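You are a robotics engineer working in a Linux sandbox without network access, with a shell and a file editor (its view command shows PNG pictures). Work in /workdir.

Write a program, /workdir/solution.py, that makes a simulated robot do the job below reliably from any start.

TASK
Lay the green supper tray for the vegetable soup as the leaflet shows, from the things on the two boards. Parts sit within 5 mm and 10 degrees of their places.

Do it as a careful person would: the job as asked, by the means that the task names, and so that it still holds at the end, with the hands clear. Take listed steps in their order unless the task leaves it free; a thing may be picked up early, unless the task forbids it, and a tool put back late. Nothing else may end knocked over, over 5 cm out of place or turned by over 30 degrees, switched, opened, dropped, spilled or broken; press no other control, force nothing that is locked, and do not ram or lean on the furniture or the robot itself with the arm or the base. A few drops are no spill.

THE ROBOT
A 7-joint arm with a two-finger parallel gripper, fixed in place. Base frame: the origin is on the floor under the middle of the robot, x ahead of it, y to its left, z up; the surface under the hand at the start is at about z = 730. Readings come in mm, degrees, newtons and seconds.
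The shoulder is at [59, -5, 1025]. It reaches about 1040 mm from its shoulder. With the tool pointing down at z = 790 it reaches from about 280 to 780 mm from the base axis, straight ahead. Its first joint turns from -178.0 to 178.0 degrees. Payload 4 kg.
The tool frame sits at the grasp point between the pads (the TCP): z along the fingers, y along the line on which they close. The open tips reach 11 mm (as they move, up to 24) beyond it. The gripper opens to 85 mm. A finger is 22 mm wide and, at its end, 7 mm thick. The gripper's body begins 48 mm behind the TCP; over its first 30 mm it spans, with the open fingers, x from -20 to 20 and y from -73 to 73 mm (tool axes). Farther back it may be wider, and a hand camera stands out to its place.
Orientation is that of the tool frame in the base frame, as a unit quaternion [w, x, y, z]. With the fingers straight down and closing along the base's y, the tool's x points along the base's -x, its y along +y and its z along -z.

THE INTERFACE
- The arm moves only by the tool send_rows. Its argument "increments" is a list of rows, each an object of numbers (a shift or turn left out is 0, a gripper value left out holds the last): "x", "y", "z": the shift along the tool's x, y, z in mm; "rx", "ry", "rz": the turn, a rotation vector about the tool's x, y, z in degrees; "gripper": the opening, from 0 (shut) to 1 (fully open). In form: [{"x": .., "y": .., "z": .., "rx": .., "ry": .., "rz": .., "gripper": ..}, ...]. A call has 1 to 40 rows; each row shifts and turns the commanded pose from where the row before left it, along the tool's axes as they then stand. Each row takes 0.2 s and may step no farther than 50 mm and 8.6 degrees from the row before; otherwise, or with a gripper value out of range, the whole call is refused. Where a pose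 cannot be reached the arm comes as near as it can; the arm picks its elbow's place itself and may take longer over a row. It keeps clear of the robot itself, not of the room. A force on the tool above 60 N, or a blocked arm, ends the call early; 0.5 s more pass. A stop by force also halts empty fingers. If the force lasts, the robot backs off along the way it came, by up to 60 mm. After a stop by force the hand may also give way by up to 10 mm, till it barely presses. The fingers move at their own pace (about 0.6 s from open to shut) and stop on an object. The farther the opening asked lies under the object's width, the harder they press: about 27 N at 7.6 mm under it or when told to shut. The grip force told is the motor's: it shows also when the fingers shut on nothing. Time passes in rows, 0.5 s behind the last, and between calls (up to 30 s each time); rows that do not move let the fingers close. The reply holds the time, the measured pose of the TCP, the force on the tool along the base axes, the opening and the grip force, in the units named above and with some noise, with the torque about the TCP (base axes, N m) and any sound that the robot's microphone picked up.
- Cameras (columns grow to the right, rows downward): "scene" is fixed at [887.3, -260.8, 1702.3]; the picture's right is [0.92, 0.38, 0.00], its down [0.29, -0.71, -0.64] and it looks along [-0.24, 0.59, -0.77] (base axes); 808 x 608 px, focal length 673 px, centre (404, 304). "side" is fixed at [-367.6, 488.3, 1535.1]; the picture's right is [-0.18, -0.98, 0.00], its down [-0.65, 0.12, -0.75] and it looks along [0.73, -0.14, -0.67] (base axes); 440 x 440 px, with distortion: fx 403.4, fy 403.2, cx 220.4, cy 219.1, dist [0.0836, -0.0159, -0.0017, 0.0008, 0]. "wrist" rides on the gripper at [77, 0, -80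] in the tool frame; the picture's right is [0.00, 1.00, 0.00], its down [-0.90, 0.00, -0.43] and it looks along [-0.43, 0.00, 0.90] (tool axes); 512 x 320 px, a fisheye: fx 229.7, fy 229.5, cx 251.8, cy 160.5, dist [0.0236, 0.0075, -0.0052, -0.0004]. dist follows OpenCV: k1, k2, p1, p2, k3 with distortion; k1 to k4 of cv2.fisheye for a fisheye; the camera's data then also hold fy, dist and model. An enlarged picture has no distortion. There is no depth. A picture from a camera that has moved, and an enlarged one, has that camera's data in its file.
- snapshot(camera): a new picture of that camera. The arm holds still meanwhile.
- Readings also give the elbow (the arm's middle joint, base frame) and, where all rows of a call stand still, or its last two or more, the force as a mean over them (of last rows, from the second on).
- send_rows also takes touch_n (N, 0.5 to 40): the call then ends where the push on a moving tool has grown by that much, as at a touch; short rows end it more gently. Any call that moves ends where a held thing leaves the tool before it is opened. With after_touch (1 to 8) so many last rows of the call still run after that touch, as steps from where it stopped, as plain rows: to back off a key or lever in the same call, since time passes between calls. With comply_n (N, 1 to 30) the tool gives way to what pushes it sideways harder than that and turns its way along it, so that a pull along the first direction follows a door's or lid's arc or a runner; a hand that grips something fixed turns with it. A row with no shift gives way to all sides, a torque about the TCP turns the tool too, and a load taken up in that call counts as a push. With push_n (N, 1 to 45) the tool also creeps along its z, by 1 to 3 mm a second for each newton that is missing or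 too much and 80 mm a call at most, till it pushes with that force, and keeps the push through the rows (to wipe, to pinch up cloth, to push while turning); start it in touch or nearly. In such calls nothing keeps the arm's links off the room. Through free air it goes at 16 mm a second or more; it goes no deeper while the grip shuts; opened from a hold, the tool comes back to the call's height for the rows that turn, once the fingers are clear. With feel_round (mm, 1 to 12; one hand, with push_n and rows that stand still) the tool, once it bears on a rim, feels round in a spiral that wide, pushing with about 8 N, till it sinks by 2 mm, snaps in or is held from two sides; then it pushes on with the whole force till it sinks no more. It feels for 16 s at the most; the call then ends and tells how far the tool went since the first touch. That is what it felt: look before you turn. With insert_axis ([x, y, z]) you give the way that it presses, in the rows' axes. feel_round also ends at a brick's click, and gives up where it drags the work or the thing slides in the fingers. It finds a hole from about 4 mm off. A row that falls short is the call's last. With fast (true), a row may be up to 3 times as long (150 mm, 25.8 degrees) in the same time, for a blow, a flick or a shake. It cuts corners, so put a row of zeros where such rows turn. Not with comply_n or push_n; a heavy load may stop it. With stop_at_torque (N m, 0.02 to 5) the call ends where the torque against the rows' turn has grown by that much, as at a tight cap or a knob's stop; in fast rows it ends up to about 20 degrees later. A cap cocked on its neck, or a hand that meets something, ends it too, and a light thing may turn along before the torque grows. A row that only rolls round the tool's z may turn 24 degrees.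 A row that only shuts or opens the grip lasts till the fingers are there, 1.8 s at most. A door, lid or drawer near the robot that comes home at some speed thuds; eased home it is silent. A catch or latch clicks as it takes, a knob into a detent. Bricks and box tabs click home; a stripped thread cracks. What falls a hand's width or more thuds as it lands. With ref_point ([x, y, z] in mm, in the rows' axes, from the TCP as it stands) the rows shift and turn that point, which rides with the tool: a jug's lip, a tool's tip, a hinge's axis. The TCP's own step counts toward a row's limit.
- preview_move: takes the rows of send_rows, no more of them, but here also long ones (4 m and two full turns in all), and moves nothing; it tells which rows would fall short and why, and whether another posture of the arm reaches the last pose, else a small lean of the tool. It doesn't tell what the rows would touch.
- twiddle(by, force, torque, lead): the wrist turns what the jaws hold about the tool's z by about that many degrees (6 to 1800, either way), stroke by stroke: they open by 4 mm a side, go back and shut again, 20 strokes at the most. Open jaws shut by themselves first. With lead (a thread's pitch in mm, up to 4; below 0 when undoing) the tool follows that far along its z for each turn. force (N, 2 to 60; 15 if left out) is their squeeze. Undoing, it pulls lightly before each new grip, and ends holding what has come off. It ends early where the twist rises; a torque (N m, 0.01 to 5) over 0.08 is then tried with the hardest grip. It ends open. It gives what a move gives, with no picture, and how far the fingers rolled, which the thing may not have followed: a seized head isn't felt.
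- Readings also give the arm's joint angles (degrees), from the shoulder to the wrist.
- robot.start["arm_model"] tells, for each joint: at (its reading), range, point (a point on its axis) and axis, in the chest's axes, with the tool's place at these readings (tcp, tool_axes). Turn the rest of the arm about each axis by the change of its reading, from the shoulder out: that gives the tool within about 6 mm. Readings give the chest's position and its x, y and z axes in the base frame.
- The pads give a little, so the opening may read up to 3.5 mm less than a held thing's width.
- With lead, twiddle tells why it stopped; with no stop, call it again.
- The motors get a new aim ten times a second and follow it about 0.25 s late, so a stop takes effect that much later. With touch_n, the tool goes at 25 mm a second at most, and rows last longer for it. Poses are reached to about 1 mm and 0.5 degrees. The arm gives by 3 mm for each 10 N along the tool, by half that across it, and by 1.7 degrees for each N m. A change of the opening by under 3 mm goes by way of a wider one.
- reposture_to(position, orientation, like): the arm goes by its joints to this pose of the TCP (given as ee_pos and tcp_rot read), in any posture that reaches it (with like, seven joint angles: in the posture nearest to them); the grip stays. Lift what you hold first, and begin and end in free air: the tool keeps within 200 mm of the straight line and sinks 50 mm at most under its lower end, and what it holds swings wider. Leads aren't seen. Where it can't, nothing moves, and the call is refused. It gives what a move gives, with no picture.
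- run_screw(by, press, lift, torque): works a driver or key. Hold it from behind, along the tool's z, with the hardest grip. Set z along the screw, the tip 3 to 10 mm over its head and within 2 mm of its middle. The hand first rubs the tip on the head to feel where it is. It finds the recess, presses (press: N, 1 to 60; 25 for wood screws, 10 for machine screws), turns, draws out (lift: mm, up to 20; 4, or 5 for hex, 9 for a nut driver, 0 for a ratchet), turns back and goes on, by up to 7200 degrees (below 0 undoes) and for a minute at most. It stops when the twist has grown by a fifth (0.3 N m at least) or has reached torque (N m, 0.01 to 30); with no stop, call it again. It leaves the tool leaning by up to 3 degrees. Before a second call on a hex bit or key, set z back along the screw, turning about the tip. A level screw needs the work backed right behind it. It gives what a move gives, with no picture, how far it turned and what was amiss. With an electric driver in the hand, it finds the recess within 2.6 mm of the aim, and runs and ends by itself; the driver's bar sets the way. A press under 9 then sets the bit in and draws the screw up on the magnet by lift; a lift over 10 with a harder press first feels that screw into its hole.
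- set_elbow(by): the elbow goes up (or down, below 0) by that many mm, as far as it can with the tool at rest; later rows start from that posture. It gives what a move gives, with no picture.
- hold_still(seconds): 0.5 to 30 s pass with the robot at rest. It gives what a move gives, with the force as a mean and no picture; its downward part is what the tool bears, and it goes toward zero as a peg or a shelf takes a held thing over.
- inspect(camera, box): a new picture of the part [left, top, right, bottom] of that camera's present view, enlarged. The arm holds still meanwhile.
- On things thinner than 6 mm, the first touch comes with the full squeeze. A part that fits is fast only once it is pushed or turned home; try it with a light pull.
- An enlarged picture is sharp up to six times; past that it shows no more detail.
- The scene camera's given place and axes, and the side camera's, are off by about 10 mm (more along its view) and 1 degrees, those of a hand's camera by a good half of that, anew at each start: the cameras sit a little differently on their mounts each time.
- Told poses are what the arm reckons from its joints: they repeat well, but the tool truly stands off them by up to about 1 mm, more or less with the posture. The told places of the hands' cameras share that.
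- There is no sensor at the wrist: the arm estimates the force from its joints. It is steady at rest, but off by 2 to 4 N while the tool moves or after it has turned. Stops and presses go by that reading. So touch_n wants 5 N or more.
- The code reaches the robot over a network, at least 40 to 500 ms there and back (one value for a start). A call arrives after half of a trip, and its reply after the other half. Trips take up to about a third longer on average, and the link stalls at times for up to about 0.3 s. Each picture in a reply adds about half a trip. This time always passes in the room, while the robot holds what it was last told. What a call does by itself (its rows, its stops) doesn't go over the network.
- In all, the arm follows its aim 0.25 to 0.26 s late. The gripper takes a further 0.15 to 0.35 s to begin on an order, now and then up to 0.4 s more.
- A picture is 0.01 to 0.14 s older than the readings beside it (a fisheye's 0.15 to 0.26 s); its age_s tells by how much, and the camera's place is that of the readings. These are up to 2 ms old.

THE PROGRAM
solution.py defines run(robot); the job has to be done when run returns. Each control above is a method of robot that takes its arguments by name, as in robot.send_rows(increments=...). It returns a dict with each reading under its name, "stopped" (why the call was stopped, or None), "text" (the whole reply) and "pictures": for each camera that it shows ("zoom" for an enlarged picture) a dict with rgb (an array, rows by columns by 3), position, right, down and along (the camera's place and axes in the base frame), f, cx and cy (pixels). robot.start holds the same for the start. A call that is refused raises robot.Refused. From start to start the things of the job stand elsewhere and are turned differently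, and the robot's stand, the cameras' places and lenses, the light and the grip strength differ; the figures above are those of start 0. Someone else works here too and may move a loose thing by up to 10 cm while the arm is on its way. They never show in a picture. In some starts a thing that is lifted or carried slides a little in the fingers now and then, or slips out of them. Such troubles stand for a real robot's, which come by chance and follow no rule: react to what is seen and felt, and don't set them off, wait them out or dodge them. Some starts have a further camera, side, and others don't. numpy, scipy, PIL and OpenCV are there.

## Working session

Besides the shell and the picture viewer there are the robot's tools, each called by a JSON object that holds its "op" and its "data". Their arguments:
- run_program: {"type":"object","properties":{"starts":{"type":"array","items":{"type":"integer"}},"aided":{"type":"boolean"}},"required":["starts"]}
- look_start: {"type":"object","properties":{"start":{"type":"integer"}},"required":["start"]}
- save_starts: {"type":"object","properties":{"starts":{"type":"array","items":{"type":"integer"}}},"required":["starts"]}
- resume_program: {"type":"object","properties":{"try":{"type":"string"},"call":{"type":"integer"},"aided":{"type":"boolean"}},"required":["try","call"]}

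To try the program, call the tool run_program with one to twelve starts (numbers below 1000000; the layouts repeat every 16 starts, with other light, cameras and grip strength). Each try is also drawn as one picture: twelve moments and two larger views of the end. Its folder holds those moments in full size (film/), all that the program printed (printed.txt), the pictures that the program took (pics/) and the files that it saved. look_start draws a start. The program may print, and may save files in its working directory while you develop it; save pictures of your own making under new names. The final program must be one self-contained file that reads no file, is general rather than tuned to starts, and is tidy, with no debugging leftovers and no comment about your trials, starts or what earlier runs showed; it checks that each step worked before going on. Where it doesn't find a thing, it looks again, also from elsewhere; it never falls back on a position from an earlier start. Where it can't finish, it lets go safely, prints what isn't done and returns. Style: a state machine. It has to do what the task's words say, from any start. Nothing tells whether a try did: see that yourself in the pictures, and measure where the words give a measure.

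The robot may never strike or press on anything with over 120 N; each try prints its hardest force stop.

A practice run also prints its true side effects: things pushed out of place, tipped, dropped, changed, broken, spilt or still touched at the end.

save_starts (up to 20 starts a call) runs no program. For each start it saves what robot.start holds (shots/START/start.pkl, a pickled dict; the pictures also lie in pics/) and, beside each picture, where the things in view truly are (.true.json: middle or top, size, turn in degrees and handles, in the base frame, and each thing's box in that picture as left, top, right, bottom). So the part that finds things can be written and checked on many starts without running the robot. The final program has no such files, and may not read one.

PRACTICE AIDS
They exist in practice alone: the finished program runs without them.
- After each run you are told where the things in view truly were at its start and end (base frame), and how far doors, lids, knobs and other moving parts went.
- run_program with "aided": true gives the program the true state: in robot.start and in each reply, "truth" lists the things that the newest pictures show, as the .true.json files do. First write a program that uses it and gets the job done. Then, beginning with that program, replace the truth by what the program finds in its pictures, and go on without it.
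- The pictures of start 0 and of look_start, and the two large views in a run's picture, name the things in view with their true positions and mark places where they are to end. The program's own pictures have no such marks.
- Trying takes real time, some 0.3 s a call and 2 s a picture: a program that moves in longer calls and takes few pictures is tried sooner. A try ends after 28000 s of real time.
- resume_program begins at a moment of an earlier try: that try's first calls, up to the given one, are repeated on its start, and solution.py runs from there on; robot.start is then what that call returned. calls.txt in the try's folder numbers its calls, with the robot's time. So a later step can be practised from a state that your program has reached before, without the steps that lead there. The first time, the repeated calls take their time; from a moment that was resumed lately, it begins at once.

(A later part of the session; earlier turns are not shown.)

```bash
cd /workdir && cat src/d_fit.py src/e_models.py
```

```text
# ---------------------------------------------------------------- matching solids to pictures

FAINT, SURE = 0.12, 0.27
SCATTER = np.r_[np.zeros((1, 6)), np.random.default_rng(0).normal(size=(63, 6))]


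class Sighting(typing.NamedTuple):
    """A fitted pose, the shares of its edges and colours that the pictures bear out, and how many views show it."""
    pose: np.ndarray
    support: float = 0.0
    fill: float = 0.0
    seen: float = 0.0

    @property
    def merit(self):
        return self.support * min(self.fill / 0.5, 1.0)


def hidden(points, camera_pose, bodies):
    """Which points the bodies (solid, pose) hide from a camera."""
    to_camera = inverse(camera_pose)
    local = apply(to_camera, points)
    depth = np.maximum(local[:, 2], 1.0)
    rays = (local / depth[:, None]).astype(np.float32)
    covered = local[:, 2] < 5
    for solid, pose in bodies:
        placed = to_camera @ pose
        centre = apply(placed, solid.centre)
        near = (np.linalg.norm(np.cross(unit(rays), centre), axis=1) < solid.radius) & ~covered
        if not near.any():
            continue
        facing = ((apply(inverse(placed), (0, 0, 0)) - solid.middles) * solid.normals).sum(1) > 1e-3
        a, b, c = apply(placed, solid.vertices)[solid.faces[facing]].transpose(1, 0, 2)
        walls = np.array([np.cross(b, c), np.cross(c, a), np.cross(a, b)])
        walls = (walls / (walls[0] * a).sum(1)[:, None]).astype(np.float32)
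        shares = rays[near] @ walls.transpose(0, 2, 1)
        covered[near] = ((shares.min(0) > 0) & (shares.sum(0) * (depth[near, None] - 2.5) > 1)).any(1)
    return covered


def contour(solid, pose, view, bodies, count=160):
    """Visible points on the solid's edges: place, outward normal in the picture, colour, weight, whether a border."""
    eye = apply(inverse(pose), view.eye)
    front = (((eye - solid.middles) * solid.normals).sum(1) > 0)[solid.sides]
    border = (front[:, 0] != front[:, 1]) | (front.all(1) & solid.border)
    chosen = np.flatnonzero(border | (front.all(1) & solid.crease))
    edges = np.r_[np.where(front[chosen, :1], solid.edges[chosen], solid.edges[chosen, ::-1]), solid.marks]
    faces = np.r_[np.where(front[chosen, 0], *solid.sides[chosen].T), np.zeros(len(solid.marks), int)]
    weights = np.r_[np.where(border[chosen], 1.0, 0.4), np.ones(len(solid.marks))]
    border = np.r_[border[chosen], np.zeros(len(solid.marks), bool)]
    corners = apply(pose, solid.vertices)[edges]
    spans = np.diff(view.project(corners), axis=1)[:, 0]
    lengths = np.linalg.norm(spans, axis=1) + 1e-6
    ends = np.cumsum(lengths)
    spots = (np.arange(count) + 0.5) / count * ends[-1]
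    which = np.searchsorted(ends, spots)
    share = ((ends[which] - spots) / lengths[which])[:, None]
    points = corners[which, 0] * share + corners[which, 1] * (1 - share)
    keep = view.shows(view.project(points))
    keep[keep] = ~hidden(points[keep], view.pose, [(solid, pose)] + bodies + view.bodies)
    which = which[keep]
    return points[keep], unit(spans[which, ::-1] * (-1, 1)), solid.paint[faces[which]], weights[which], border[which]


def edge_candidates(view, pixels, normals, paints, border, scale, reach):
    """The likeliest edges within reach (mm) along each normal: their offsets (mm) and merits (0 to 1)."""
    depth, sharpness = max(round(1.8 * scale), 2), max(0.3 * scale, 1.1)
    offsets = np.arange(-int(reach * scale) - 2 * depth, int(reach * scale) + 2 * depth + 1)
    spots = pixels[:, None] + offsets[:, None] * normals[:, None]
    sideways = (normals[:, ::-1] * (1, -1))[:, None] * sharpness
    rgb = np.mean([sample(view.rgb, spots + k * sideways) for k in (-2, -1, 0, 1, 2)], axis=0, dtype=np.float32)
    grey = rgb.mean(2, keepdims=True)
    slope = ndimage.gaussian_filter1d(2.5 * rgb - 1.5 * grey, sharpness, axis=1, order=1) * sharpness
    strength = np.linalg.norm(slope / (ndimage.uniform_filter1d(grey, 2 * depth + 1, axis=1) + 15), axis=2)
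    colour = ndimage.uniform_filter1d(view.colour_at(paints, spots), depth | 1, axis=1)
    inside, outside = np.roll(colour, depth, axis=1), np.roll(colour, -depth, axis=1)
    agreement = np.where(border[:, None], inside * (1 - 0.5 * outside), np.maximum(inside, outside))
    before, after = np.roll(strength, 1, axis=1), np.roll(strength, -1, axis=1)
    peaks = (strength > before) & (strength >= after) & (abs(offsets) <= reach * scale) & view.shows(spots, 4)
    merits = peaks * strength ** 2 / (strength ** 2 + 0.05 ** 2) * (0.3 + 0.7 * agreement)
    places = (offsets + peak_shift(before, strength, after).clip(-1, 1)) / scale
    best = np.argsort(-merits, axis=1)[:, :5]
    return np.take_along_axis(places, best, 1), np.take_along_axis(merits, best, 1)


def edge_system(solid, pose, views, bodies, pivot, reach):
    """Edge candidates of all views, and how each edge point moves with the pose and with its view's own error."""
    nudges = pivot @ frame(*(0.1 * np.eye(6)).reshape(6, 2, 3).swapaxes(0, 1)) @ inverse(pivot)
    rows = []
    for k, view in enumerate(views):
        points, normals, paints, weights, border = contour(solid, pose, view, bodies)
        if len(points) < 8:
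            continue
        pixels, scale = view.project(points), view.scale_at(points.mean(0))
        slopes = np.zeros((len(points), 6 + 2 * len(views)))
        slopes[:, :6] = ((view.project(apply(nudges, points)) - pixels) * normals).sum(2).T / (0.1 * scale)
        slopes[:, 6 + 2 * k:8 + 2 * k] = normals * (0.3 if view.camera.on_hand else 0.9)
        candidates = edge_candidates(view, pixels, normals, paints, border, scale, max(reach, 4 / scale))
        rows.append((slopes, *candidates, weights * min(scale, 1.5), np.full(len(points), 0.7 / scale)))
    return [np.concatenate(column) for column in zip(*rows)]


def fit(solid, guess, views, bodies, spread, pivot=None):
    """The pose that suits the views best; spread gives the guess's doubt along and about the pivot's axes."""
    pivot = frame(guess[:3, 3]) if pivot is None else pivot
    spread = np.array(spread, float)
    stiffness = np.r_[spread ** -2, np.ones(2 * len(views))]
    doubt = spread[:3].max() + np.radians(spread[3:].max()) * solid.radius / 2
    change, pose, support = np.zeros(6), guess, 0.0
    for reach, scatter in ((min(2.5 * doubt + 2, 28), 1.0), (min(doubt + 2, 7), 0.2), (2.5, 0.0)):
        system = edge_system(solid, pose, views, bodies, pivot, reach)
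        if not system:
            return Sighting(guess)
        slopes, places, merits, weights, grain = system
        starts = SCATTER[:int(63 * scatter) + 1] * spread * scatter
        values = np.pad(starts, ((0, 0), (0, 2 * len(views))))
        anchor = np.r_[change, np.zeros(2 * len(views))]
        for tolerance in np.geomspace(reach / 2.5, max(reach / 12, 0.5), 6):
            width = np.hypot(tolerance, grain)
            gaps = (places - (values @ slopes.T)[..., None]).astype(np.float32)
            pulls = merits * np.exp(-0.5 * (gaps / width[:, None]) ** 2)
            best = pulls.argmax(2)[..., None]
            gap, pull = (np.take_along_axis(table, best, 2)[..., 0] for table in (gaps, pulls))
            weighted = slopes.T * (pull * weights / (4 * np.hypot(0.5, width / 3) ** 2))[:, None]
            drive = weighted @ gap[..., None] - (stiffness * (values + anchor))[..., None]
            values = values + np.linalg.solve(weighted @ slopes + np.diag(stiffness), drive)[..., 0]
        supports = pull @ weights / weights.sum()
        winner = (supports - 0.002 * (stiffness * (values + anchor) ** 2)[:, :6].sum(1)).argmax()
        change, support = change + values[winner, :6], supports[winner]
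        pose = pivot @ frame(values[winner, :3], values[winner, 3:6]) @ inverse(pivot) @ pose
    return Sighting(pose, support, *colour_fill(solid, pose, views, bodies))


def colour_fill(solid, pose, views, bodies):
    """How well the solid's visible surface has its colours, and the sum of its visible shares over the views."""
    points, faces = solid.surface(200)
    points, normals = apply(pose, points), solid.normals[faces] @ pose[:3, :3].T
    total = weight = seen = 0.0
    for view in views:
        facing = (unit(view.eye - points) * normals).sum(1).clip(0) * (solid.paint[faces] != "any")
        facing[facing > 0] *= ~hidden(points[facing > 0], view.pose, [(solid, pose)])
        pixels = view.project(points)
        visible = facing * view.shows(pixels)
        visible[visible > 0] *= ~hidden(points[visible > 0], view.pose, bodies + view.bodies)
        total += visible @ view.colour_at(solid.paint[faces], pixels)
        weight += visible.sum()
        seen += visible.sum() / max(facing.sum(), 1e-6)
    return total / max(weight, 1e-6), seen


def colour_volume(paints, views, points):
    """How far all views that show a point agree that it has one of the colours."""
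    roots, counts = np.zeros(points.shape[:-1], np.float32), np.zeros(points.shape[:-1], np.float32)
    middle = points.reshape(-1, 3).mean(0)
    for view in views:
        coarse = grid(*(np.arange(4, size, 8) for size in view.size[::-1]))[:, ::-1]
        clear = ~hidden(view.on_level(coarse, middle[2]), view.pose, view.bodies)
        clear = cv2.resize(clear.reshape(len(range(4, view.size[1], 8)), -1).astype(np.float32), tuple(view.size))
        share = cv2.blur(sum(view.colours[paint] / np.float32(255) for paint in paints), (5, 5))
        found = sample(np.dstack([np.sqrt(share.clip(0)) * clear, clear]), view.project(points))
        roots += found[..., 0]
        counts += found[..., 1]
    return (roots / (counts + 0.3)) ** 2


def probes(solid, attitude):
    """Points within the solid's coloured skin, and points a little beside it."""
    count = int(max(solid.areas.sum() / 250, 100))
    points, faces = solid.surface(count)
    within = apply(attitude, (points - solid.normals[faces])[solid.paint[faces] != "any"])
    beside = apply(attitude, solid.surface(3000)[0]) + 15 * heading(137.5 * np.arange(3000))
    walls = ConvexHull(apply(attitude, solid.vertices)[:, :2]).equations
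    beside = beside[(beside[:, :2] @ walls[:, :2].T + walls[:, 2]).max(1) > 6]
    return within, beside[::int(len(beside) / (0.6 * count)) + 1]


def proposals(solid, attitudes, views, region, half, levels, cell=5.0):
    """Rough poses in a region (its frame and half sizes) where the colours form the solid's shape, best first."""
    corners = apply(attitudes, solid.vertices)
    pad = int((abs(corners[..., :2]).max() + 15) / cell) + 2
    counts = [int(2 * side / cell) + 1 for side in half]
    axes = [np.arange(-pad, count + pad) * cell - side for count, side in zip(counts, half)]
    axes.append(np.arange(0, corners[..., 2].max() + max(levels) + 2 * cell, cell))
    points = apply(region, grid(*axes)).reshape(*map(len, axes), 3)
    volume = np.ascontiguousarray(colour_volume(COLOURS.keys() & set(solid.paint), views, points).transpose(2, 0, 1))

    def mean_at(spots):
        cells = np.round(spots / cell).astype(int) + (pad, pad, 0)
        return sum(volume[max(k, 0), i:i + counts[0], j:j + counts[1]] for i, j, k in cells) / len(cells)

    trials, scores = [], []
    for attitude in attitudes:
        within, beside = probes(solid, attitude)
        trials += [raised(attitude, level) for level in levels]
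        scores += [mean_at(within + level * UP) - mean_at(beside + level * UP) for level in levels]
    best, choice = np.max(scores, axis=0), np.argmax(scores, axis=0)
    tops = np.argwhere((best == ndimage.maximum_filter(best, 5)) & (best > max(0.4 * best.max(), 0.05)))
    return [region @ flat(i * cell - half[0], j * cell - half[1]) @ trials[choice[i, j]]
            for i, j in sorted(tops.tolist(), key=lambda top: -best[tuple(top)])]

# ---------------------------------------------------------------- the things of the job

TRAY_FLOOR, BOARD_TOP, HOLE_FLOOR, SAUCER_WELL, RACK_FLOOR = 3.4, 9.0, 6.5, 4.0, 6.3
HOLES = {"olive oil cruet": (-73, 19.0), "salt pot": (-24, 16.5), "pepper pot": (24, 16.5),
         "almond oil cruet": (73, 19.0)}
RACK_PITCH = 25.5
BOARD_SLOTS = [(78, -85), (78, -49), (78, -13)]


def pot_solid(side, top):
    return Solid(lathe([(15.4, 0), (15.5, 48.5), (12.5, 57.8), (7.5, 59.9), (0.5, 61)], [side] * 2 + [top] * 4, 28))


def cruet_solid(glass, label, cap):
    profile = [(18, 0), (18, 34), (18, 61.5), (18, 70.5), (9.5, 90), (9.5, 101.7), (10.8, 101.7), (10.8, 116)]
    return Solid(lathe(profile, ["any", "any", label, glass, glass, glass, cap, cap, cap], 28))


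def tray_solid():
    profile = [(5, 0), (0, 15), (1.5, 15.4), (5, 8), (8, 4.8), (12, TRAY_FLOOR)]
    return Solid(loft([rounded(319.4 - 2 * inset, 213.6 - 2 * inset, 24.3 - inset, z) for inset, z in profile], "tray"))


def board_solid(slots):
    ribs = [box((x - 30, y + side - 2.5, BOARD_TOP), (x + 30, y + side + 2.5, 24.8), "wood")
            for x, y in slots for side in (-9.8, 9.8)]
    return Solid(loft([rounded(279.5, 214.6, 12.5, z) for z in (0, BOARD_TOP - 0.5)], "wood"), *ribs)


def block_solid():
    return Solid(box((-99.8, -26.8, 0), (99.8, 26.8, 25.6), "walnut"),
                 marks=[circle(radius, 25.6) + (x, 0, 0) for x, radius in HOLES.values()])


def saucer_solid():
    profile = [(33, 0), (36, 1.5), (50, 9), (61, 16.8), (60, 17.9), (48, 10.5), (34, SAUCER_WELL)]
    return Solid(lathe(profile, "yellow", 48))


def bowl_solid():
    outside = [(25, 0), (25, 6), (36.1, 12), (42.6, 20), (47.4, 30), (50.4, 42), (52, 54), (49, 54.2)]
    inside = [(47.4, 42), (44.4, 30), (39.5, 21), (32, 13), (20, 8)]
    return Solid(lathe(outside + inside, ["any"] * 4 + ["yellow"] * 4 + ["white"] * 6, 48))


def rack_solid():
    section = [(-5.9, 3.6), (5.9, 3.6), (5.9, 24.4), (2.2, 30.5), (-2.2, 30.5), (-5.9, 24.4)]
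    fins = [loft([[(x, place * RACK_PITCH + y, z) for y, z in section] for x in (-25.6, 25.6)], "white")
            for place in (-1.5, -0.5, 0.5, 1.5)]
    return Solid(box((-26.7, -45, 0), (26.7, 45, 4.8), "white"), *fins)


def toast_solid():
    side = [(45.6, 0), (45, 34), (47, 44), (43.5, 50), (36, 54), (20, 56)]
    outline = side + [(0, 57.4)] + [(-x, z) for x, z in side[::-1]]
    return Solid(loft([[(x, y, z) for x, z in outline] for y in (-5.3, 5.3)], "toast"))


def spoon_solid():
    """The spoon as it lies, handle towards +x: place, half width, rim and keel of each section."""
    sections = [(-61, 3.3, 26, 22), (-58, 8.4, 25.4, 16), (-53, 13.5, 22.7, 9), (-43, 17.8, 18.8, 5),
                (-33, 18.5, 13.8, 2.5), (-22, 16.3, 10.6, 0.5), (-10, 12.3, 8, 1), (2, 9.1, 7, 2), (15, 7.2, 6.9, 2),
                (35, 6.8, 6.6, 1.4), (55, 6.8, 5.8, 0.5), (61, 5.2, 4.5, 0.5), (63.7, 2.5, 3.7, 1.5)]
    return Solid(loft([[(x, half * np.cos(a), rim - (rim - keel) * np.sin(a)) for a in np.linspace(0, np.pi, 7)]
                       for x, half, rim, keel in sections], "yellow"))


class Grip(typing.NamedTuple):
    """A way to hold a thing: the tool's pose in its frame as it stands and as it hangs, and the finger gaps."""
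    pose: np.ndarray
    hanging: np.ndarray
    width: float
    opening: float
    release: float
    run_up: float
    cost: float


def grips(spots, leans, width, opening, release, run_up, depth=0.0, side=np.eye(4), sag=0.0):
    """Grips at each spot (x, y, z, cost), which comes to lie depth behind the tips; either way round, at each lean."""
    back = frame((0, 0, depth - tip_reach(width)))
    return [Grip(*frame(spot, [(0, 0, 0), (sag, 0, 0)]) @ side @ tool_pose((0, 0, 0), yaw, (0, lean)) @ back,
                 width, opening, release, run_up, cost + (lean / 40) ** 2)
            for *spot, cost in spots for yaw in (0, 180) for lean in leans]


def level_grips(spots, leans, *gaps, side=np.eye(4)):
    """Grips whose lowest pad corners come down to the spots."""
    return [grip for lean in leans for grip in
            grips([(x, y, z + 11 * abs(np.sin(np.radians(lean))), cost) for x, y, z, cost in spots], [lean], *gaps,
                  side=side)]


class Thing:
    """Something on the table. It looks the same when turned by its period; a round one has period 0."""

    def __init__(self, name, solid, period, holds=(), support=None, place=None, sunk=0.0, may_lie=False):
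        self.name, self.solid, self.period, self.grips = name, solid, period, holds
        self.support, self.place, self.sunk, self.may_lie = support, place, sunk, may_lie
        self.pose, self.aside, self.laid, self.least_merit = None, None, False, SURE
        self.marks = [(0, 0, 0), solid.centre]
        if support:
            support.marks.append(place[:3, 3])

    @property
    def centre(self):
        return apply(self.pose, self.solid.centre)

    @property
    def seat(self):
        """Its place on what it is to stand on."""
        return self.support.pose @ self.place

    @property
    def goal(self):
        return self.seat if self.aside is None else self.aside

    @property
    def turns(self):
        """The turns about its axis that leave it looking the same."""
        return np.array([flat(0, 0, 0, yaw) for yaw in range(0, 360, self.period or 10)])

    def attitudes(self, fallen):
        """The ways in which it may rest on level ground at the origin."""
        rests = [flat(0, 0, 0, yaw) for yaw in range(0, self.period or 1, 10)]
        if fallen and self.may_lie:
            lying = frame((0, 0, self.solid.high[1]), (90, 0, 0)) @ frame(-self.solid.centre)
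            rests += [flat(0, 0, 0, yaw) @ lying for yaw in range(0, 360, 12)]
        return np.array(rests)

    def nearest_turn(self, pose, model):
        """The look-alike of a pose that is most like the model pose."""
        if self.period:
            return min(pose @ self.turns, key=lambda turned: difference(turned, model)[1])
        return pose @ flat(0, 0, 0, bearing((inverse(pose) @ model)[:3, 0]))

    def offset_between(self, own, pose):
        """How far (mm) one of its poses is off another at its foot, middle and seats, and by what angle (degrees)."""
        own = self.nearest_turn(own, pose)
        shifts = apply(own, self.marks) - apply(pose, self.marks)
        return np.linalg.norm(shifts, axis=1).max(), difference(own, pose)[1]


def supper_things():
    """The tray, the two boards, and the parts in the order of the leaflet with their places."""
    leans, steep, crosswise = range(-45, 46, 15), range(-60, 61, 15), flat(0, 0, 0, 90)
    tray = Thing("tray", tray_solid(), 180)
    boards = [Thing("board", board_solid(slots), 180) for slots in ([], BOARD_SLOTS)]
    block_spots = [(x, 0, 12.5, (x / 45) ** 2) for x in range(-60, 61, 15)]
    block = Thing("cruet block", block_solid(), 180, level_grips(block_spots, leans, 54, 68, 61, 32),
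                  tray, flat(0, 67, TRAY_FLOOR))
    pot_grips = grips([(0, 0, 37, 0), (0, 0, 44, 0.7)], leans, 31, 45, 39, 55, 11)
    pot_grips += grips([(0, 0, 40, 1.5)], steep, 31, 45, 39, 50, 5)
    cruet_grips = grips([(0, 0, 65, 0)], leans, 36, 50, 44, 80, 11) + grips([(0, 0, 60, 1.5)], steep, 36, 50, 44, 75, 5)
    shakers = [Thing(name, solid, 0, holds, block, flat(HOLES[name][0], 0, HOLE_FLOOR), 19, may_lie=True)
               for name, solid, holds in [("salt pot", pot_solid("white", "white"), pot_grips),
                                          ("pepper pot", pot_solid("dark", "black"), pot_grips),
                                          ("olive oil cruet", cruet_solid("green", "blue", "red"), cruet_grips),
                                          ("almond oil cruet", cruet_solid("oil", "purple", "white"), cruet_grips)]]
    saucer_grips = grips([(0, -52.5, 12.2, 0)], [0], 4, 12, 10, 32, side=frame(turn=(50, 0, 0)), sag=7.5)
    saucer_grips += grips([(0, -53.5, 13.2, 1)], [-20, 0, 20], 4, 12, 10, 32, side=frame(turn=(46, 0, 0)), sag=11.5)
    saucer = Thing("saucer", saucer_solid(), 0, saucer_grips, tray, flat(-83, -31, TRAY_FLOOR))
    bowl_grips = grips([(0, -47.5, 36, 0)], leans, 4, 20, 13, 38, side=frame(turn=(10, 0, 0)))
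    bowl = Thing("bowl", bowl_solid(), 0, bowl_grips, saucer, flat(0, 0, SAUCER_WELL))
    rack_spots = [(0, 0, 6, 0), (0, 0, 12, 0.5), (0, RACK_PITCH, 6, 1), (0, -RACK_PITCH, 6, 1)]
    rack = Thing("toast rack", rack_solid(), 180, level_grips(rack_spots, leans, 53, 68, 61, 42, side=crosswise),
                 tray, flat(98, -31, TRAY_FLOOR))
    toast_spots = [(x, 0, z, abs(x) / 20 + cost) for x in (-18, 0, 18) for z, cost in ((36, 0), (43, 0.5), (50.5, 2))]
    toasts = [Thing("toast", toast_solid(), 180, level_grips(toast_spots, leans, 11, 20, 15, 36),
                    rack, flat(0, slot * RACK_PITCH, RACK_FLOOR), 24, may_lie=True) for slot in (1, -1, 0)]
    spoon_spots = [(27, 0, 0.8, 0), (40, 0, 0.8, 0.4), (46, 0, 1.2, 1)]
    spoon = Thing("spoon", spoon_solid(), 360, level_grips(spoon_spots, range(-24, 25, 12), 14, 28, 20, 30),
                  tray, flat(13.3, -38, TRAY_FLOOR, -90))
    return tray, boards, [block, *shakers, saucer, bowl, rack, *toasts, spoon]
```

```bash
cd /workdir && cat src/f_table.py src/g_arm.py src/h_eyes.py
```

```text
# ---------------------------------------------------------------- what is known of the table

STRIP_FRONT, STRIP_DEPTH, STRIP_LENGTH, BOARD_OFFSET = 90.0, 165.0, 545.0, 340.0
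SETTLED = (1.5, 1.5, 0.4, 0.3, 0.3, 1.5)
SHIFTED = (4.0, 4.0, 0.7, 1.0, 1.0, 4.0)
LOOSE = (3.0, 3.0, 3.0, 4.0, 4.0, 4.0)
ROUGH = (6.0, 6.0, 4.0, 6.0, 6.0, 6.0)


class Relief:
    """The height of things over the table, in a square round a point."""

    BANDS = np.r_[0:16:1, 16:64:2, 64:148:4]

    def __init__(self, things, centre, half, cell, table_z):
        self.corner, self.cell = np.array([centre[0] - half, centre[1] - half, table_z]), cell
        self.heights = np.zeros((int(2 * half / cell) + 1,) * 2, np.float32)
        for thing in things:
            i, j, z = self.cells(apply(thing.pose, thing.solid.cloud))
            np.maximum.at(self.heights, (i, j), z)
        self.heights[[0, -1]] = self.heights[:, [0, -1]] = 0
        self.heights = cv2.morphologyEx(self.heights, cv2.MORPH_CLOSE, np.ones((3, 3)))

    def cells(self, points):
        local = points - self.corner
        i, j = np.moveaxis(np.rint(local[..., :2] / self.cell).astype(int).clip(0, len(self.heights) - 1), -1, 0)
        return i, j, local[..., 2].astype(np.float32)

    def widen(self, margin):
        size = 2 * round(margin / self.cell) + 1
        self.heights = cv2.dilate(self.heights, cv2.getStructuringElement(cv2.MORPH_ELLIPSE, (size, size)))

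    def depth(self, points):
        """How far points lie under the relief."""
        i, j, z = self.cells(points)
        return self.heights[i, j] - z

    def distances(self):
        return np.array([cv2.distanceTransform((self.heights < band + 0.5).astype(np.uint8), cv2.DIST_L2, 5)
                         for band in self.BANDS]).clip(0, 100) * self.cell

    def room(self, points):
        """The level distance of points from anything higher than they are; their depth, negated, when inside."""
        i, j, z = self.cells(points)
        band = np.searchsorted(self.BANDS, z).clip(0, len(self.BANDS) - 1)
        depth = self.heights[i, j] - z
        return np.where(depth > 0, -depth, self.distances[band, i, j] - self.cell / 2)


class Table:
    """Where the things stand, as far as pictures have shown."""

    def __init__(self, height):
        self.z = height
        self.tray, self.boards, self.parts = supper_things()
        self.things = [self.tray, *self.boards, *self.parts]
        self.strip = None

    def known(self, *but):
        return [thing for thing in self.things if thing.pose is not None and thing not in but]

    def relief(self, centre, half, cell, *but):
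        near = [thing for thing in self.known(*but)
                if abs(thing.centre - centre)[:2].max() < half + thing.solid.radius]
        return Relief(near, centre, half, cell, self.z)

    def slanted(self, azimuth, slant):
        """A downward direction that leans towards an azimuth of the strip."""
        return self.strip[:3, :3] @ heading(azimuth) * np.tan(np.radians(slant)) - UP

    def outskirts(self, points):
        """How far points lie beyond the strip of tray and boards, and how high other things may stand there."""
        x, y, _ = np.moveaxis(apply(inverse(self.strip), points), -1, 0)
        beyond = np.maximum(y - STRIP_DEPTH, np.minimum(abs(x) - STRIP_LENGTH, y + 60))
        return beyond, self.z + (beyond > 0) * (65 + 0.4 * beyond + 1.4 * (y - 290).clip(0)).clip(0, 320)

    def fit(self, thing, guess, views, spread, pivot=None):
        """Fits a thing to the six views that show it best."""
        centre = apply(guess, thing.solid.centre)
        ball = centre + thing.solid.radius * grid(*[(-0.4, 0, 0.4)] * 3)
        bodies = [(other.solid, other.pose) for other in self.known(thing)
                  if np.linalg.norm(other.centre - centre) < 300]

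        def worth(view):
            shown = view.shows(view.project(ball)) & ~hidden(ball, view.pose, view.bodies)
            return shown.mean() * view.scale_at(centre) ** 0.5 * (1.5 if view.camera.on_hand else 1.0)

        return fit(thing.solid, guess, sorted(views, key=worth)[-6:], bodies, spread, pivot)

    def levelled(self, thing, pose):
        """A pose set upright, at the nearest height at which the thing may rest there."""
        point = pose[:3, 3]
        if not thing.support:
            level = self.z
        elif thing.support.pose is not None and np.hypot(*(thing.seat[:3, 3] - point)[:2]) < 20:
            level = thing.seat[2, 3]
        elif (abs(apply(inverse(self.tray.pose), point)) < self.tray.solid.high)[:2].all():
            level = self.z + TRAY_FLOOR
        else:
            level = self.z + BOARD_TOP * (point[2] > self.z + BOARD_TOP / 2)
        return flat(*point[:2], level, bearing(pose[:3, 0]))

    def fit_resting(self, thing, guess, views, spread):
        """Fits a thing, and takes it to rest level unless the pictures say otherwise."""
        free = self.fit(thing, guess, views, spread)
        if free.merit < SURE / 3:
            return free
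        starts = [free.pose]
        if thing.offset_between(free.pose, guess)[0] > 4:
            free = self.fit(thing, free.pose, views, LOOSE)
            starts = [free.pose, guess]
        rests = [self.fit(thing, self.levelled(thing, pose), views, SETTLED) for pose in starts if tilt_of(pose) < 20]
        resting = max(rests, key=lambda sighting: sighting.merit, default=free)
        needed = 0 if not thing.support else 0.7 if free.seen < 1.7 or self.riders(thing) else 0.88
        return resting if resting.merit > needed * free.merit else free

    def crowds(self, thing, pose):
        """Whether a thing at this pose would stand where another of its sort is known to be."""
        points = apply(pose, thing.solid.cloud[::40])
        for other in self.known(thing):
            local = apply(inverse(other.pose), points)
            within = ((local > other.solid.low - 4) & (local < other.solid.high + 4)).all(1)
            if bool(other.support) == bool(thing.support) and other.support is not thing and within.mean() > 0.55:
                return True
        return False

    def search(self, thing, views, region, half, fallen=False):
        """The best sighting of a thing in a region."""
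        levels = (0,) if not thing.support else (4, 20) if fallen else (4,)
        guesses = proposals(thing.solid, thing.attitudes(fallen), views, region, half, levels)
        count = 4 if not thing.support else 14 if fallen else 8
        guesses = [guess for guess in guesses[:40] if not self.crowds(thing, guess)][:count]
        end_for_end = frame(thing.solid.centre, (0, 180, 0)) @ frame(-thing.solid.centre)
        guesses += [guess @ end_for_end for guess in guesses if tilt_of(guess) > 45]
        sightings = [self.fit_resting(thing, guess, views, ROUGH) for guess in guesses]
        sightings = [one for one in sightings if one.seen > 0.6 and not self.crowds(thing, one.pose)]
        return max(sightings, key=lambda one: one.merit * min(one.seen, 3) ** 0.3, default=Sighting(region))

    def riders(self, thing):
        """The parts that stand on a thing at about their places, and those that stand on them."""
        seated = [part for part in self.known() if part.support is thing and thing.pose is not None
                  and difference(part.pose, part.seat)[0] < 12]
        return [rider for part in seated for rider in (part, *self.riders(part))]

    def carry(self, thing, pose):
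        """Gives a thing a new pose; what stands on it goes along."""
        for rider in self.riders(thing):
            rider.pose = pose @ inverse(thing.pose) @ rider.pose
        thing.pose = pose

    def put(self, thing, pose):
        """Notes where a thing was seen, turned as much like before as its looks allow."""
        self.carry(thing, thing.nearest_turn(pose, self.strip if thing.pose is None else thing.pose))

    def spot_tray(self, views):
        """Lays the strip roughly on the tray, its y away from the robot; returns whether the views show a tray."""
        region = flat(400, 0, self.z)
        guesses = proposals(self.tray.solid, self.tray.attitudes(False), views, region, (400, 700), (0,), 10)
        if guesses:
            self.strip = self.tray.nearest_turn(guesses[0], flat(0, 0, 0, bearing(guesses[0][:3, 3]) - 90))
        return bool(guesses)

    def take_stock(self, views):
        """Finds the tray, the boards and the parts in views of the whole strip."""
        for thing in self.things:
            thing.pose = None
        if not self.find(self.tray, views, flat(*self.strip[:2, 3], self.z), (140, 140)):
            return False
        self.strip = flat(*self.tray.centre[:2], self.z, bearing(self.tray.pose[:3, 0]))
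        if all([self.find(board, views, self.strip @ flat(side * BOARD_OFFSET, 0), (140, 140))
                for board, side in zip(self.boards, (-1, 1))]):
            left, right = (board.centre for board in self.boards)
            self.strip = flat(*(left + self.tray.centre + right)[:2] / 3, self.z, bearing(right - left))
        for part in self.parts:
            self.find(part, views, self.strip @ flat(0, 50), (600, 240))
        return True

    def find(self, thing, views, region, half, fallen=False):
        """Notes where a thing most likely is; returns whether anything like it was seen."""
        sighting = self.search(thing, views, region, half, fallen)
        if sighting.merit > FAINT:
            self.put(thing, sighting.pose)
        return sighting.merit > FAINT

    def track(self, thing, views):
        """Brings a thing's pose up to date; returns whether the views show it, however faintly under its riders."""
        sighting = self.fit_resting(thing, thing.pose, views, LOOSE)
        shown = sighting.merit > thing.least_merit * (0.6 if self.riders(thing) else 1)
        if sighting.merit < 1.5 * SURE:
            other = self.search(thing, views, flat(*thing.centre[:2], self.z), (130, 130), fallen=True)
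            if other.merit > max(thing.least_merit, 1.25 * sighting.merit):
                sighting, shown = other, True
        if shown:
            self.put(thing, sighting.pose)
        return shown

    def is_gone(self, thing, views, slack=3.0):
        """Whether views that ought to show a thing do not; follows it where it has moved by more than slack."""
        sighting = self.fit(thing, thing.pose, views, SETTLED)
        in_doubt = sighting.merit < SURE or thing.offset_between(sighting.pose, thing.pose)[0] > slack
        return sighting.seen > 0.6 and in_doubt and not self.track(thing, views)

    def watch(self, views, centre, radius, *but):
        """Follows the things round a point that have moved, as far as the views show."""
        for thing in self.known(*but, *self.boards):
            if np.linalg.norm(thing.centre - centre) < radius:
                self.is_gone(thing, views)


# ---------------------------------------------------------------- the arm

UPPER_ARM, FOREARM, WRIST_TO_TCP = 420.8, 314.4, 309.5


class Posture(typing.NamedTuple):
    """The distance from shoulder to wrist, the angles of the last three joints, and the elbow's place."""
    stretch: np.ndarray
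    twist: np.ndarray
    bend: np.ndarray
    roll: np.ndarray
    elbow: np.ndarray


class Arm:
    """Moves the tool to absolute poses and keeps the latest readings."""

    def __init__(self, robot):
        self.robot = robot
        self.shoulder = np.add(robot.start["chest position"], robot.start["arm_model"]["point"][1])
        self.note(robot.start)
        self.aim = self.tool.copy()

    def note(self, reading):
        self.reading = reading
        w, x, y, z = reading["tcp_rot"]
        self.tool = frame(reading["ee_pos"], Rotation.from_quat([x, y, z, w]).as_rotvec(degrees=True))
        self.gap = float(np.clip(reading["finger_gap"], 0, FULL_GAP))
        self.elbow = np.array(reading["elbow"], float)
        self.roll = reading["joint angles"][6]

    def bodies(self, camera):
        """The parts of the robot that may stand in a camera's way."""
        if camera.on_hand:
            return [(fingers_solid(round(self.gap)), self.tool)]
        wrist = apply(self.tool, (0, 0, -WRIST_TO_TCP))
        links = boxes_solid([bar(self.shoulder, self.elbow, 50, 50), bar(self.elbow, wrist, 50, 50)])
        return [(hand_solid(round(self.gap)), self.tool), (links, np.eye(4))]

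    def posture(self, poses):
        """The arm's posture at tool poses, with the elbow at its highest."""
        line = poses[..., :3, 3] - WRIST_TO_TCP * poses[..., :3, 2] - self.shoulder
        stretch, way = np.linalg.norm(line, axis=-1, keepdims=True), unit(line)
        along = (UPPER_ARM ** 2 - FOREARM ** 2 + stretch ** 2) / (2 * stretch)
        elbow = along * way + np.sqrt(np.maximum(UPPER_ARM ** 2 - along ** 2, 0)) * unit(UP - way[..., 2:] * way)
        forearm = ((line - elbow)[..., None] * poses[..., :3, :3]).sum(-2)
        twist = angle_between(np.cross(elbow, line), np.cross(line - elbow, poses[..., :3, 2]))
        return Posture(stretch[..., 0], twist, angle_between(forearm, UP), bearing(forearm), self.shoulder + elbow)

    def strain(self, poses):
        """Zero for an easy pose, one at the edge of what the arm can do."""
        stretch, twist, bend, roll, _ = self.posture(poses)
        return np.max([(stretch - 670) / 50, (400 - stretch) / 70, (twist - 105) / 40, (40 - bend) / 22,
                       (bend - 95) / 15, (abs(roll) - 120) / 35], axis=0).clip(0)

    def is_wound(self):
        """Whether the wrist has flipped over, or a joint has wound up nearly to its end."""
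        _, _, swivel, _, twist, bend, roll = self.reading["joint angles"]
        return bend < 0 or abs(swivel) > 70 or abs(twist) > 155 or abs(roll) > 170

    def path(self, start, goal, step):
        """Poses from a start to a goal, turning the way that the wrist's roll allows."""
        sweep = wrap(bearing(goal[:3, 3] - self.shoulder) - bearing(start[:3, 3] - self.shoulder))
        roll = self.posture(start).roll
        if difference(start, self.tool)[1] < 10 and abs(self.roll) > 120:
            roll = self.roll + wrap(roll - self.roll)
        return np.array([start] + line_of_poses(start, goal, step, self.posture(goal).roll - roll + sweep))

    def follow(self, poses, gap=None, **options):
        """Sends the tool through poses; returns why it stopped on the way, or None."""
        for first in range(0, len(poses), 40):
            line = [self.aim] + poses[first:first + 40]
            rows = []
            for before, after in zip(line, line[1:]):
                change = inverse(before) @ after
                row = dict(zip(("x", "y", "z", "rx", "ry", "rz"), map(float, [*change[:3, 3], *rotation_of(change)])))
                rows.append(row if gap is None else dict(row, gripper=float(np.clip(gap / FULL_GAP, 0, 1))))
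            self.note(self.robot.send_rows(increments=rows, **options))
            distance, angle = difference(line[-1], self.tool)
            if self.reading["stopped"] or distance > 8 or angle > 4:
                self.aim = self.tool.copy()
                return self.reading["stopped"] or "fell short"
            self.aim = line[-1]
            self.trust_reading(0.25)
        return None

    def trust_reading(self, share):
        error = inverse(self.aim) @ self.tool
        self.aim = self.aim @ frame(share * error[:3, 3], share * rotation_of(error))

    def move(self, goal, step=40.0, **options):
        return self.follow(line_of_poses(self.aim, goal, step), **options)

    def rise_to(self, height):
        self.move(raised(self.aim, max(height - self.aim[2, 3], 0)))

    def settle(self, goal, within=0.6):
        """Moves to a pose and works off what the joints' friction leaves of the way."""
        for attempt in range(4):
            stopped = self.move(goal)
            if stopped or np.linalg.norm((self.tool - goal)[:2, 3]) < within * (1 + attempt / 4):
                return stopped
            self.trust_reading(0.4)
        return None

    def is_at(self, pose, within=4.5):
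        distance, angle = difference(self.tool, pose)
        return distance < within and angle < 4

    def set_gap(self, gap):
        self.follow([self.aim] * 2, gap)

    def raise_elbow(self):
        """Brings the elbow back up where it has drifted to one side."""
        sag = self.posture(self.tool).elbow[2] - self.elbow[2]
        if sag > 20:
            self.note(self.robot.set_elbow(by=float(min(sag, 300))))

    def unwind(self, point):
        """Goes by the joints to the plainest posture with the tool at a point, pointing down."""
        yaw = float(bearing(point - self.shoulder))
        x, y, z, w = Rotation.from_matrix(tool_pose(point, yaw)[:3, :3]).as_quat().tolist()
        with contextlib.suppress(self.robot.Refused):
            self.note(self.robot.reposture_to(position=point.tolist(), orientation=[w, x, y, z],
                                              like=[yaw, 17, 0, 90, 0, 73, 0]))
            self.aim = self.tool.copy()


# ---------------------------------------------------------------- looking

SIGHT = unit([-0.24, 0.0, 0.97])
ATTITUDES = np.array([tool_pose((0, 0, 0), yaw, lean)
                      for yaw, *lean in grid(range(0, 360, 15), range(-30, 31, 10), range(-40, 51, 10))])


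class Eyes:
    """Takes enlarged pictures, and finds tool poses from which the hand's camera sees a point well."""

    def __init__(self, robot, arm):
        self.robot, self.arm = robot, arm
        cameras = [Camera(name, picture, arm.tool) for name, picture in robot.start["pictures"].items()]
        self.wrist = next(camera for camera in cameras if camera.on_hand)
        self.fixed = [camera for camera in cameras if not camera.on_hand]

    def picture(self, camera, box):
        picture = self.robot.inspect(camera=camera.name, box=box)["pictures"]["zoom"]
        return View(picture, camera, self.arm.tool, self.arm.bodies(camera))

    def zoom(self, camera, centre, radius):
        box = camera.box(centre, radius, self.arm.tool)
        return [self.picture(camera, box)] if box else []

    def blocked(self, camera, centre, radius):
        """The share of a level patch that the arm hides from a fixed camera."""
        patch = centre + radius * grid(np.linspace(-0.7, 0.7, 7), np.linspace(-0.7, 0.7, 7), [0])
        return hidden(patch, camera.pose(self.arm.tool), self.arm.bodies(camera)).mean()

    def look(self, centre, radius):
        """Views of a ball from the hand's camera and from each fixed one that the arm leaves a fair sight."""
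        clear = [camera for camera in self.fixed if self.blocked(camera, centre, radius) < 0.6]
        return [view for camera in (self.wrist, *clear) for view in self.zoom(camera, centre, radius)]

    def glance(self):
        """Wide views from all cameras."""
        ahead = apply(self.wrist.pose(self.arm.tool), (0, -60, 300))
        return self.zoom(self.wrist, ahead, 270) + [self.picture(camera, [0, 0, *camera.size.tolist()])
                                                    for camera in self.fixed]

    def vantage(self, table, target, distance, direction, roll):
        """An easy, safe tool pose that looks at a target in about that direction and with about that wrist roll."""
        poses = ATTITUDES.copy()
        sights = poses[:, :3, :3] @ SIGHT
        poses[:, :3, 3] = target - distance * sights - poses[:, :3, :3] @ self.wrist.mount[:3, 3]
        points = apply(poses, hand_points(FULL_GAP)[0][::30]), apply(poses, hand_points(FULL_GAP)[1][::30])
        points = np.concatenate(points, axis=1)
        lack = (np.maximum(table.outskirts(points)[1] + 20, table.z + HEADROOM) - points[..., 2]).max(1).clip(0)
        poses[:, :3, 3] -= (lack / -np.minimum(sights[:, 2], -0.3))[:, None] * sights
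        costs = angle_between(sights, direction) / 10 + abs(self.arm.posture(poses).roll - roll) / 40
        costs += 4 * self.arm.strain(poses) ** 2 + lack / 30 + (180 - tilt_of(poses)) / 60
        return poses[costs.argmin()]
```

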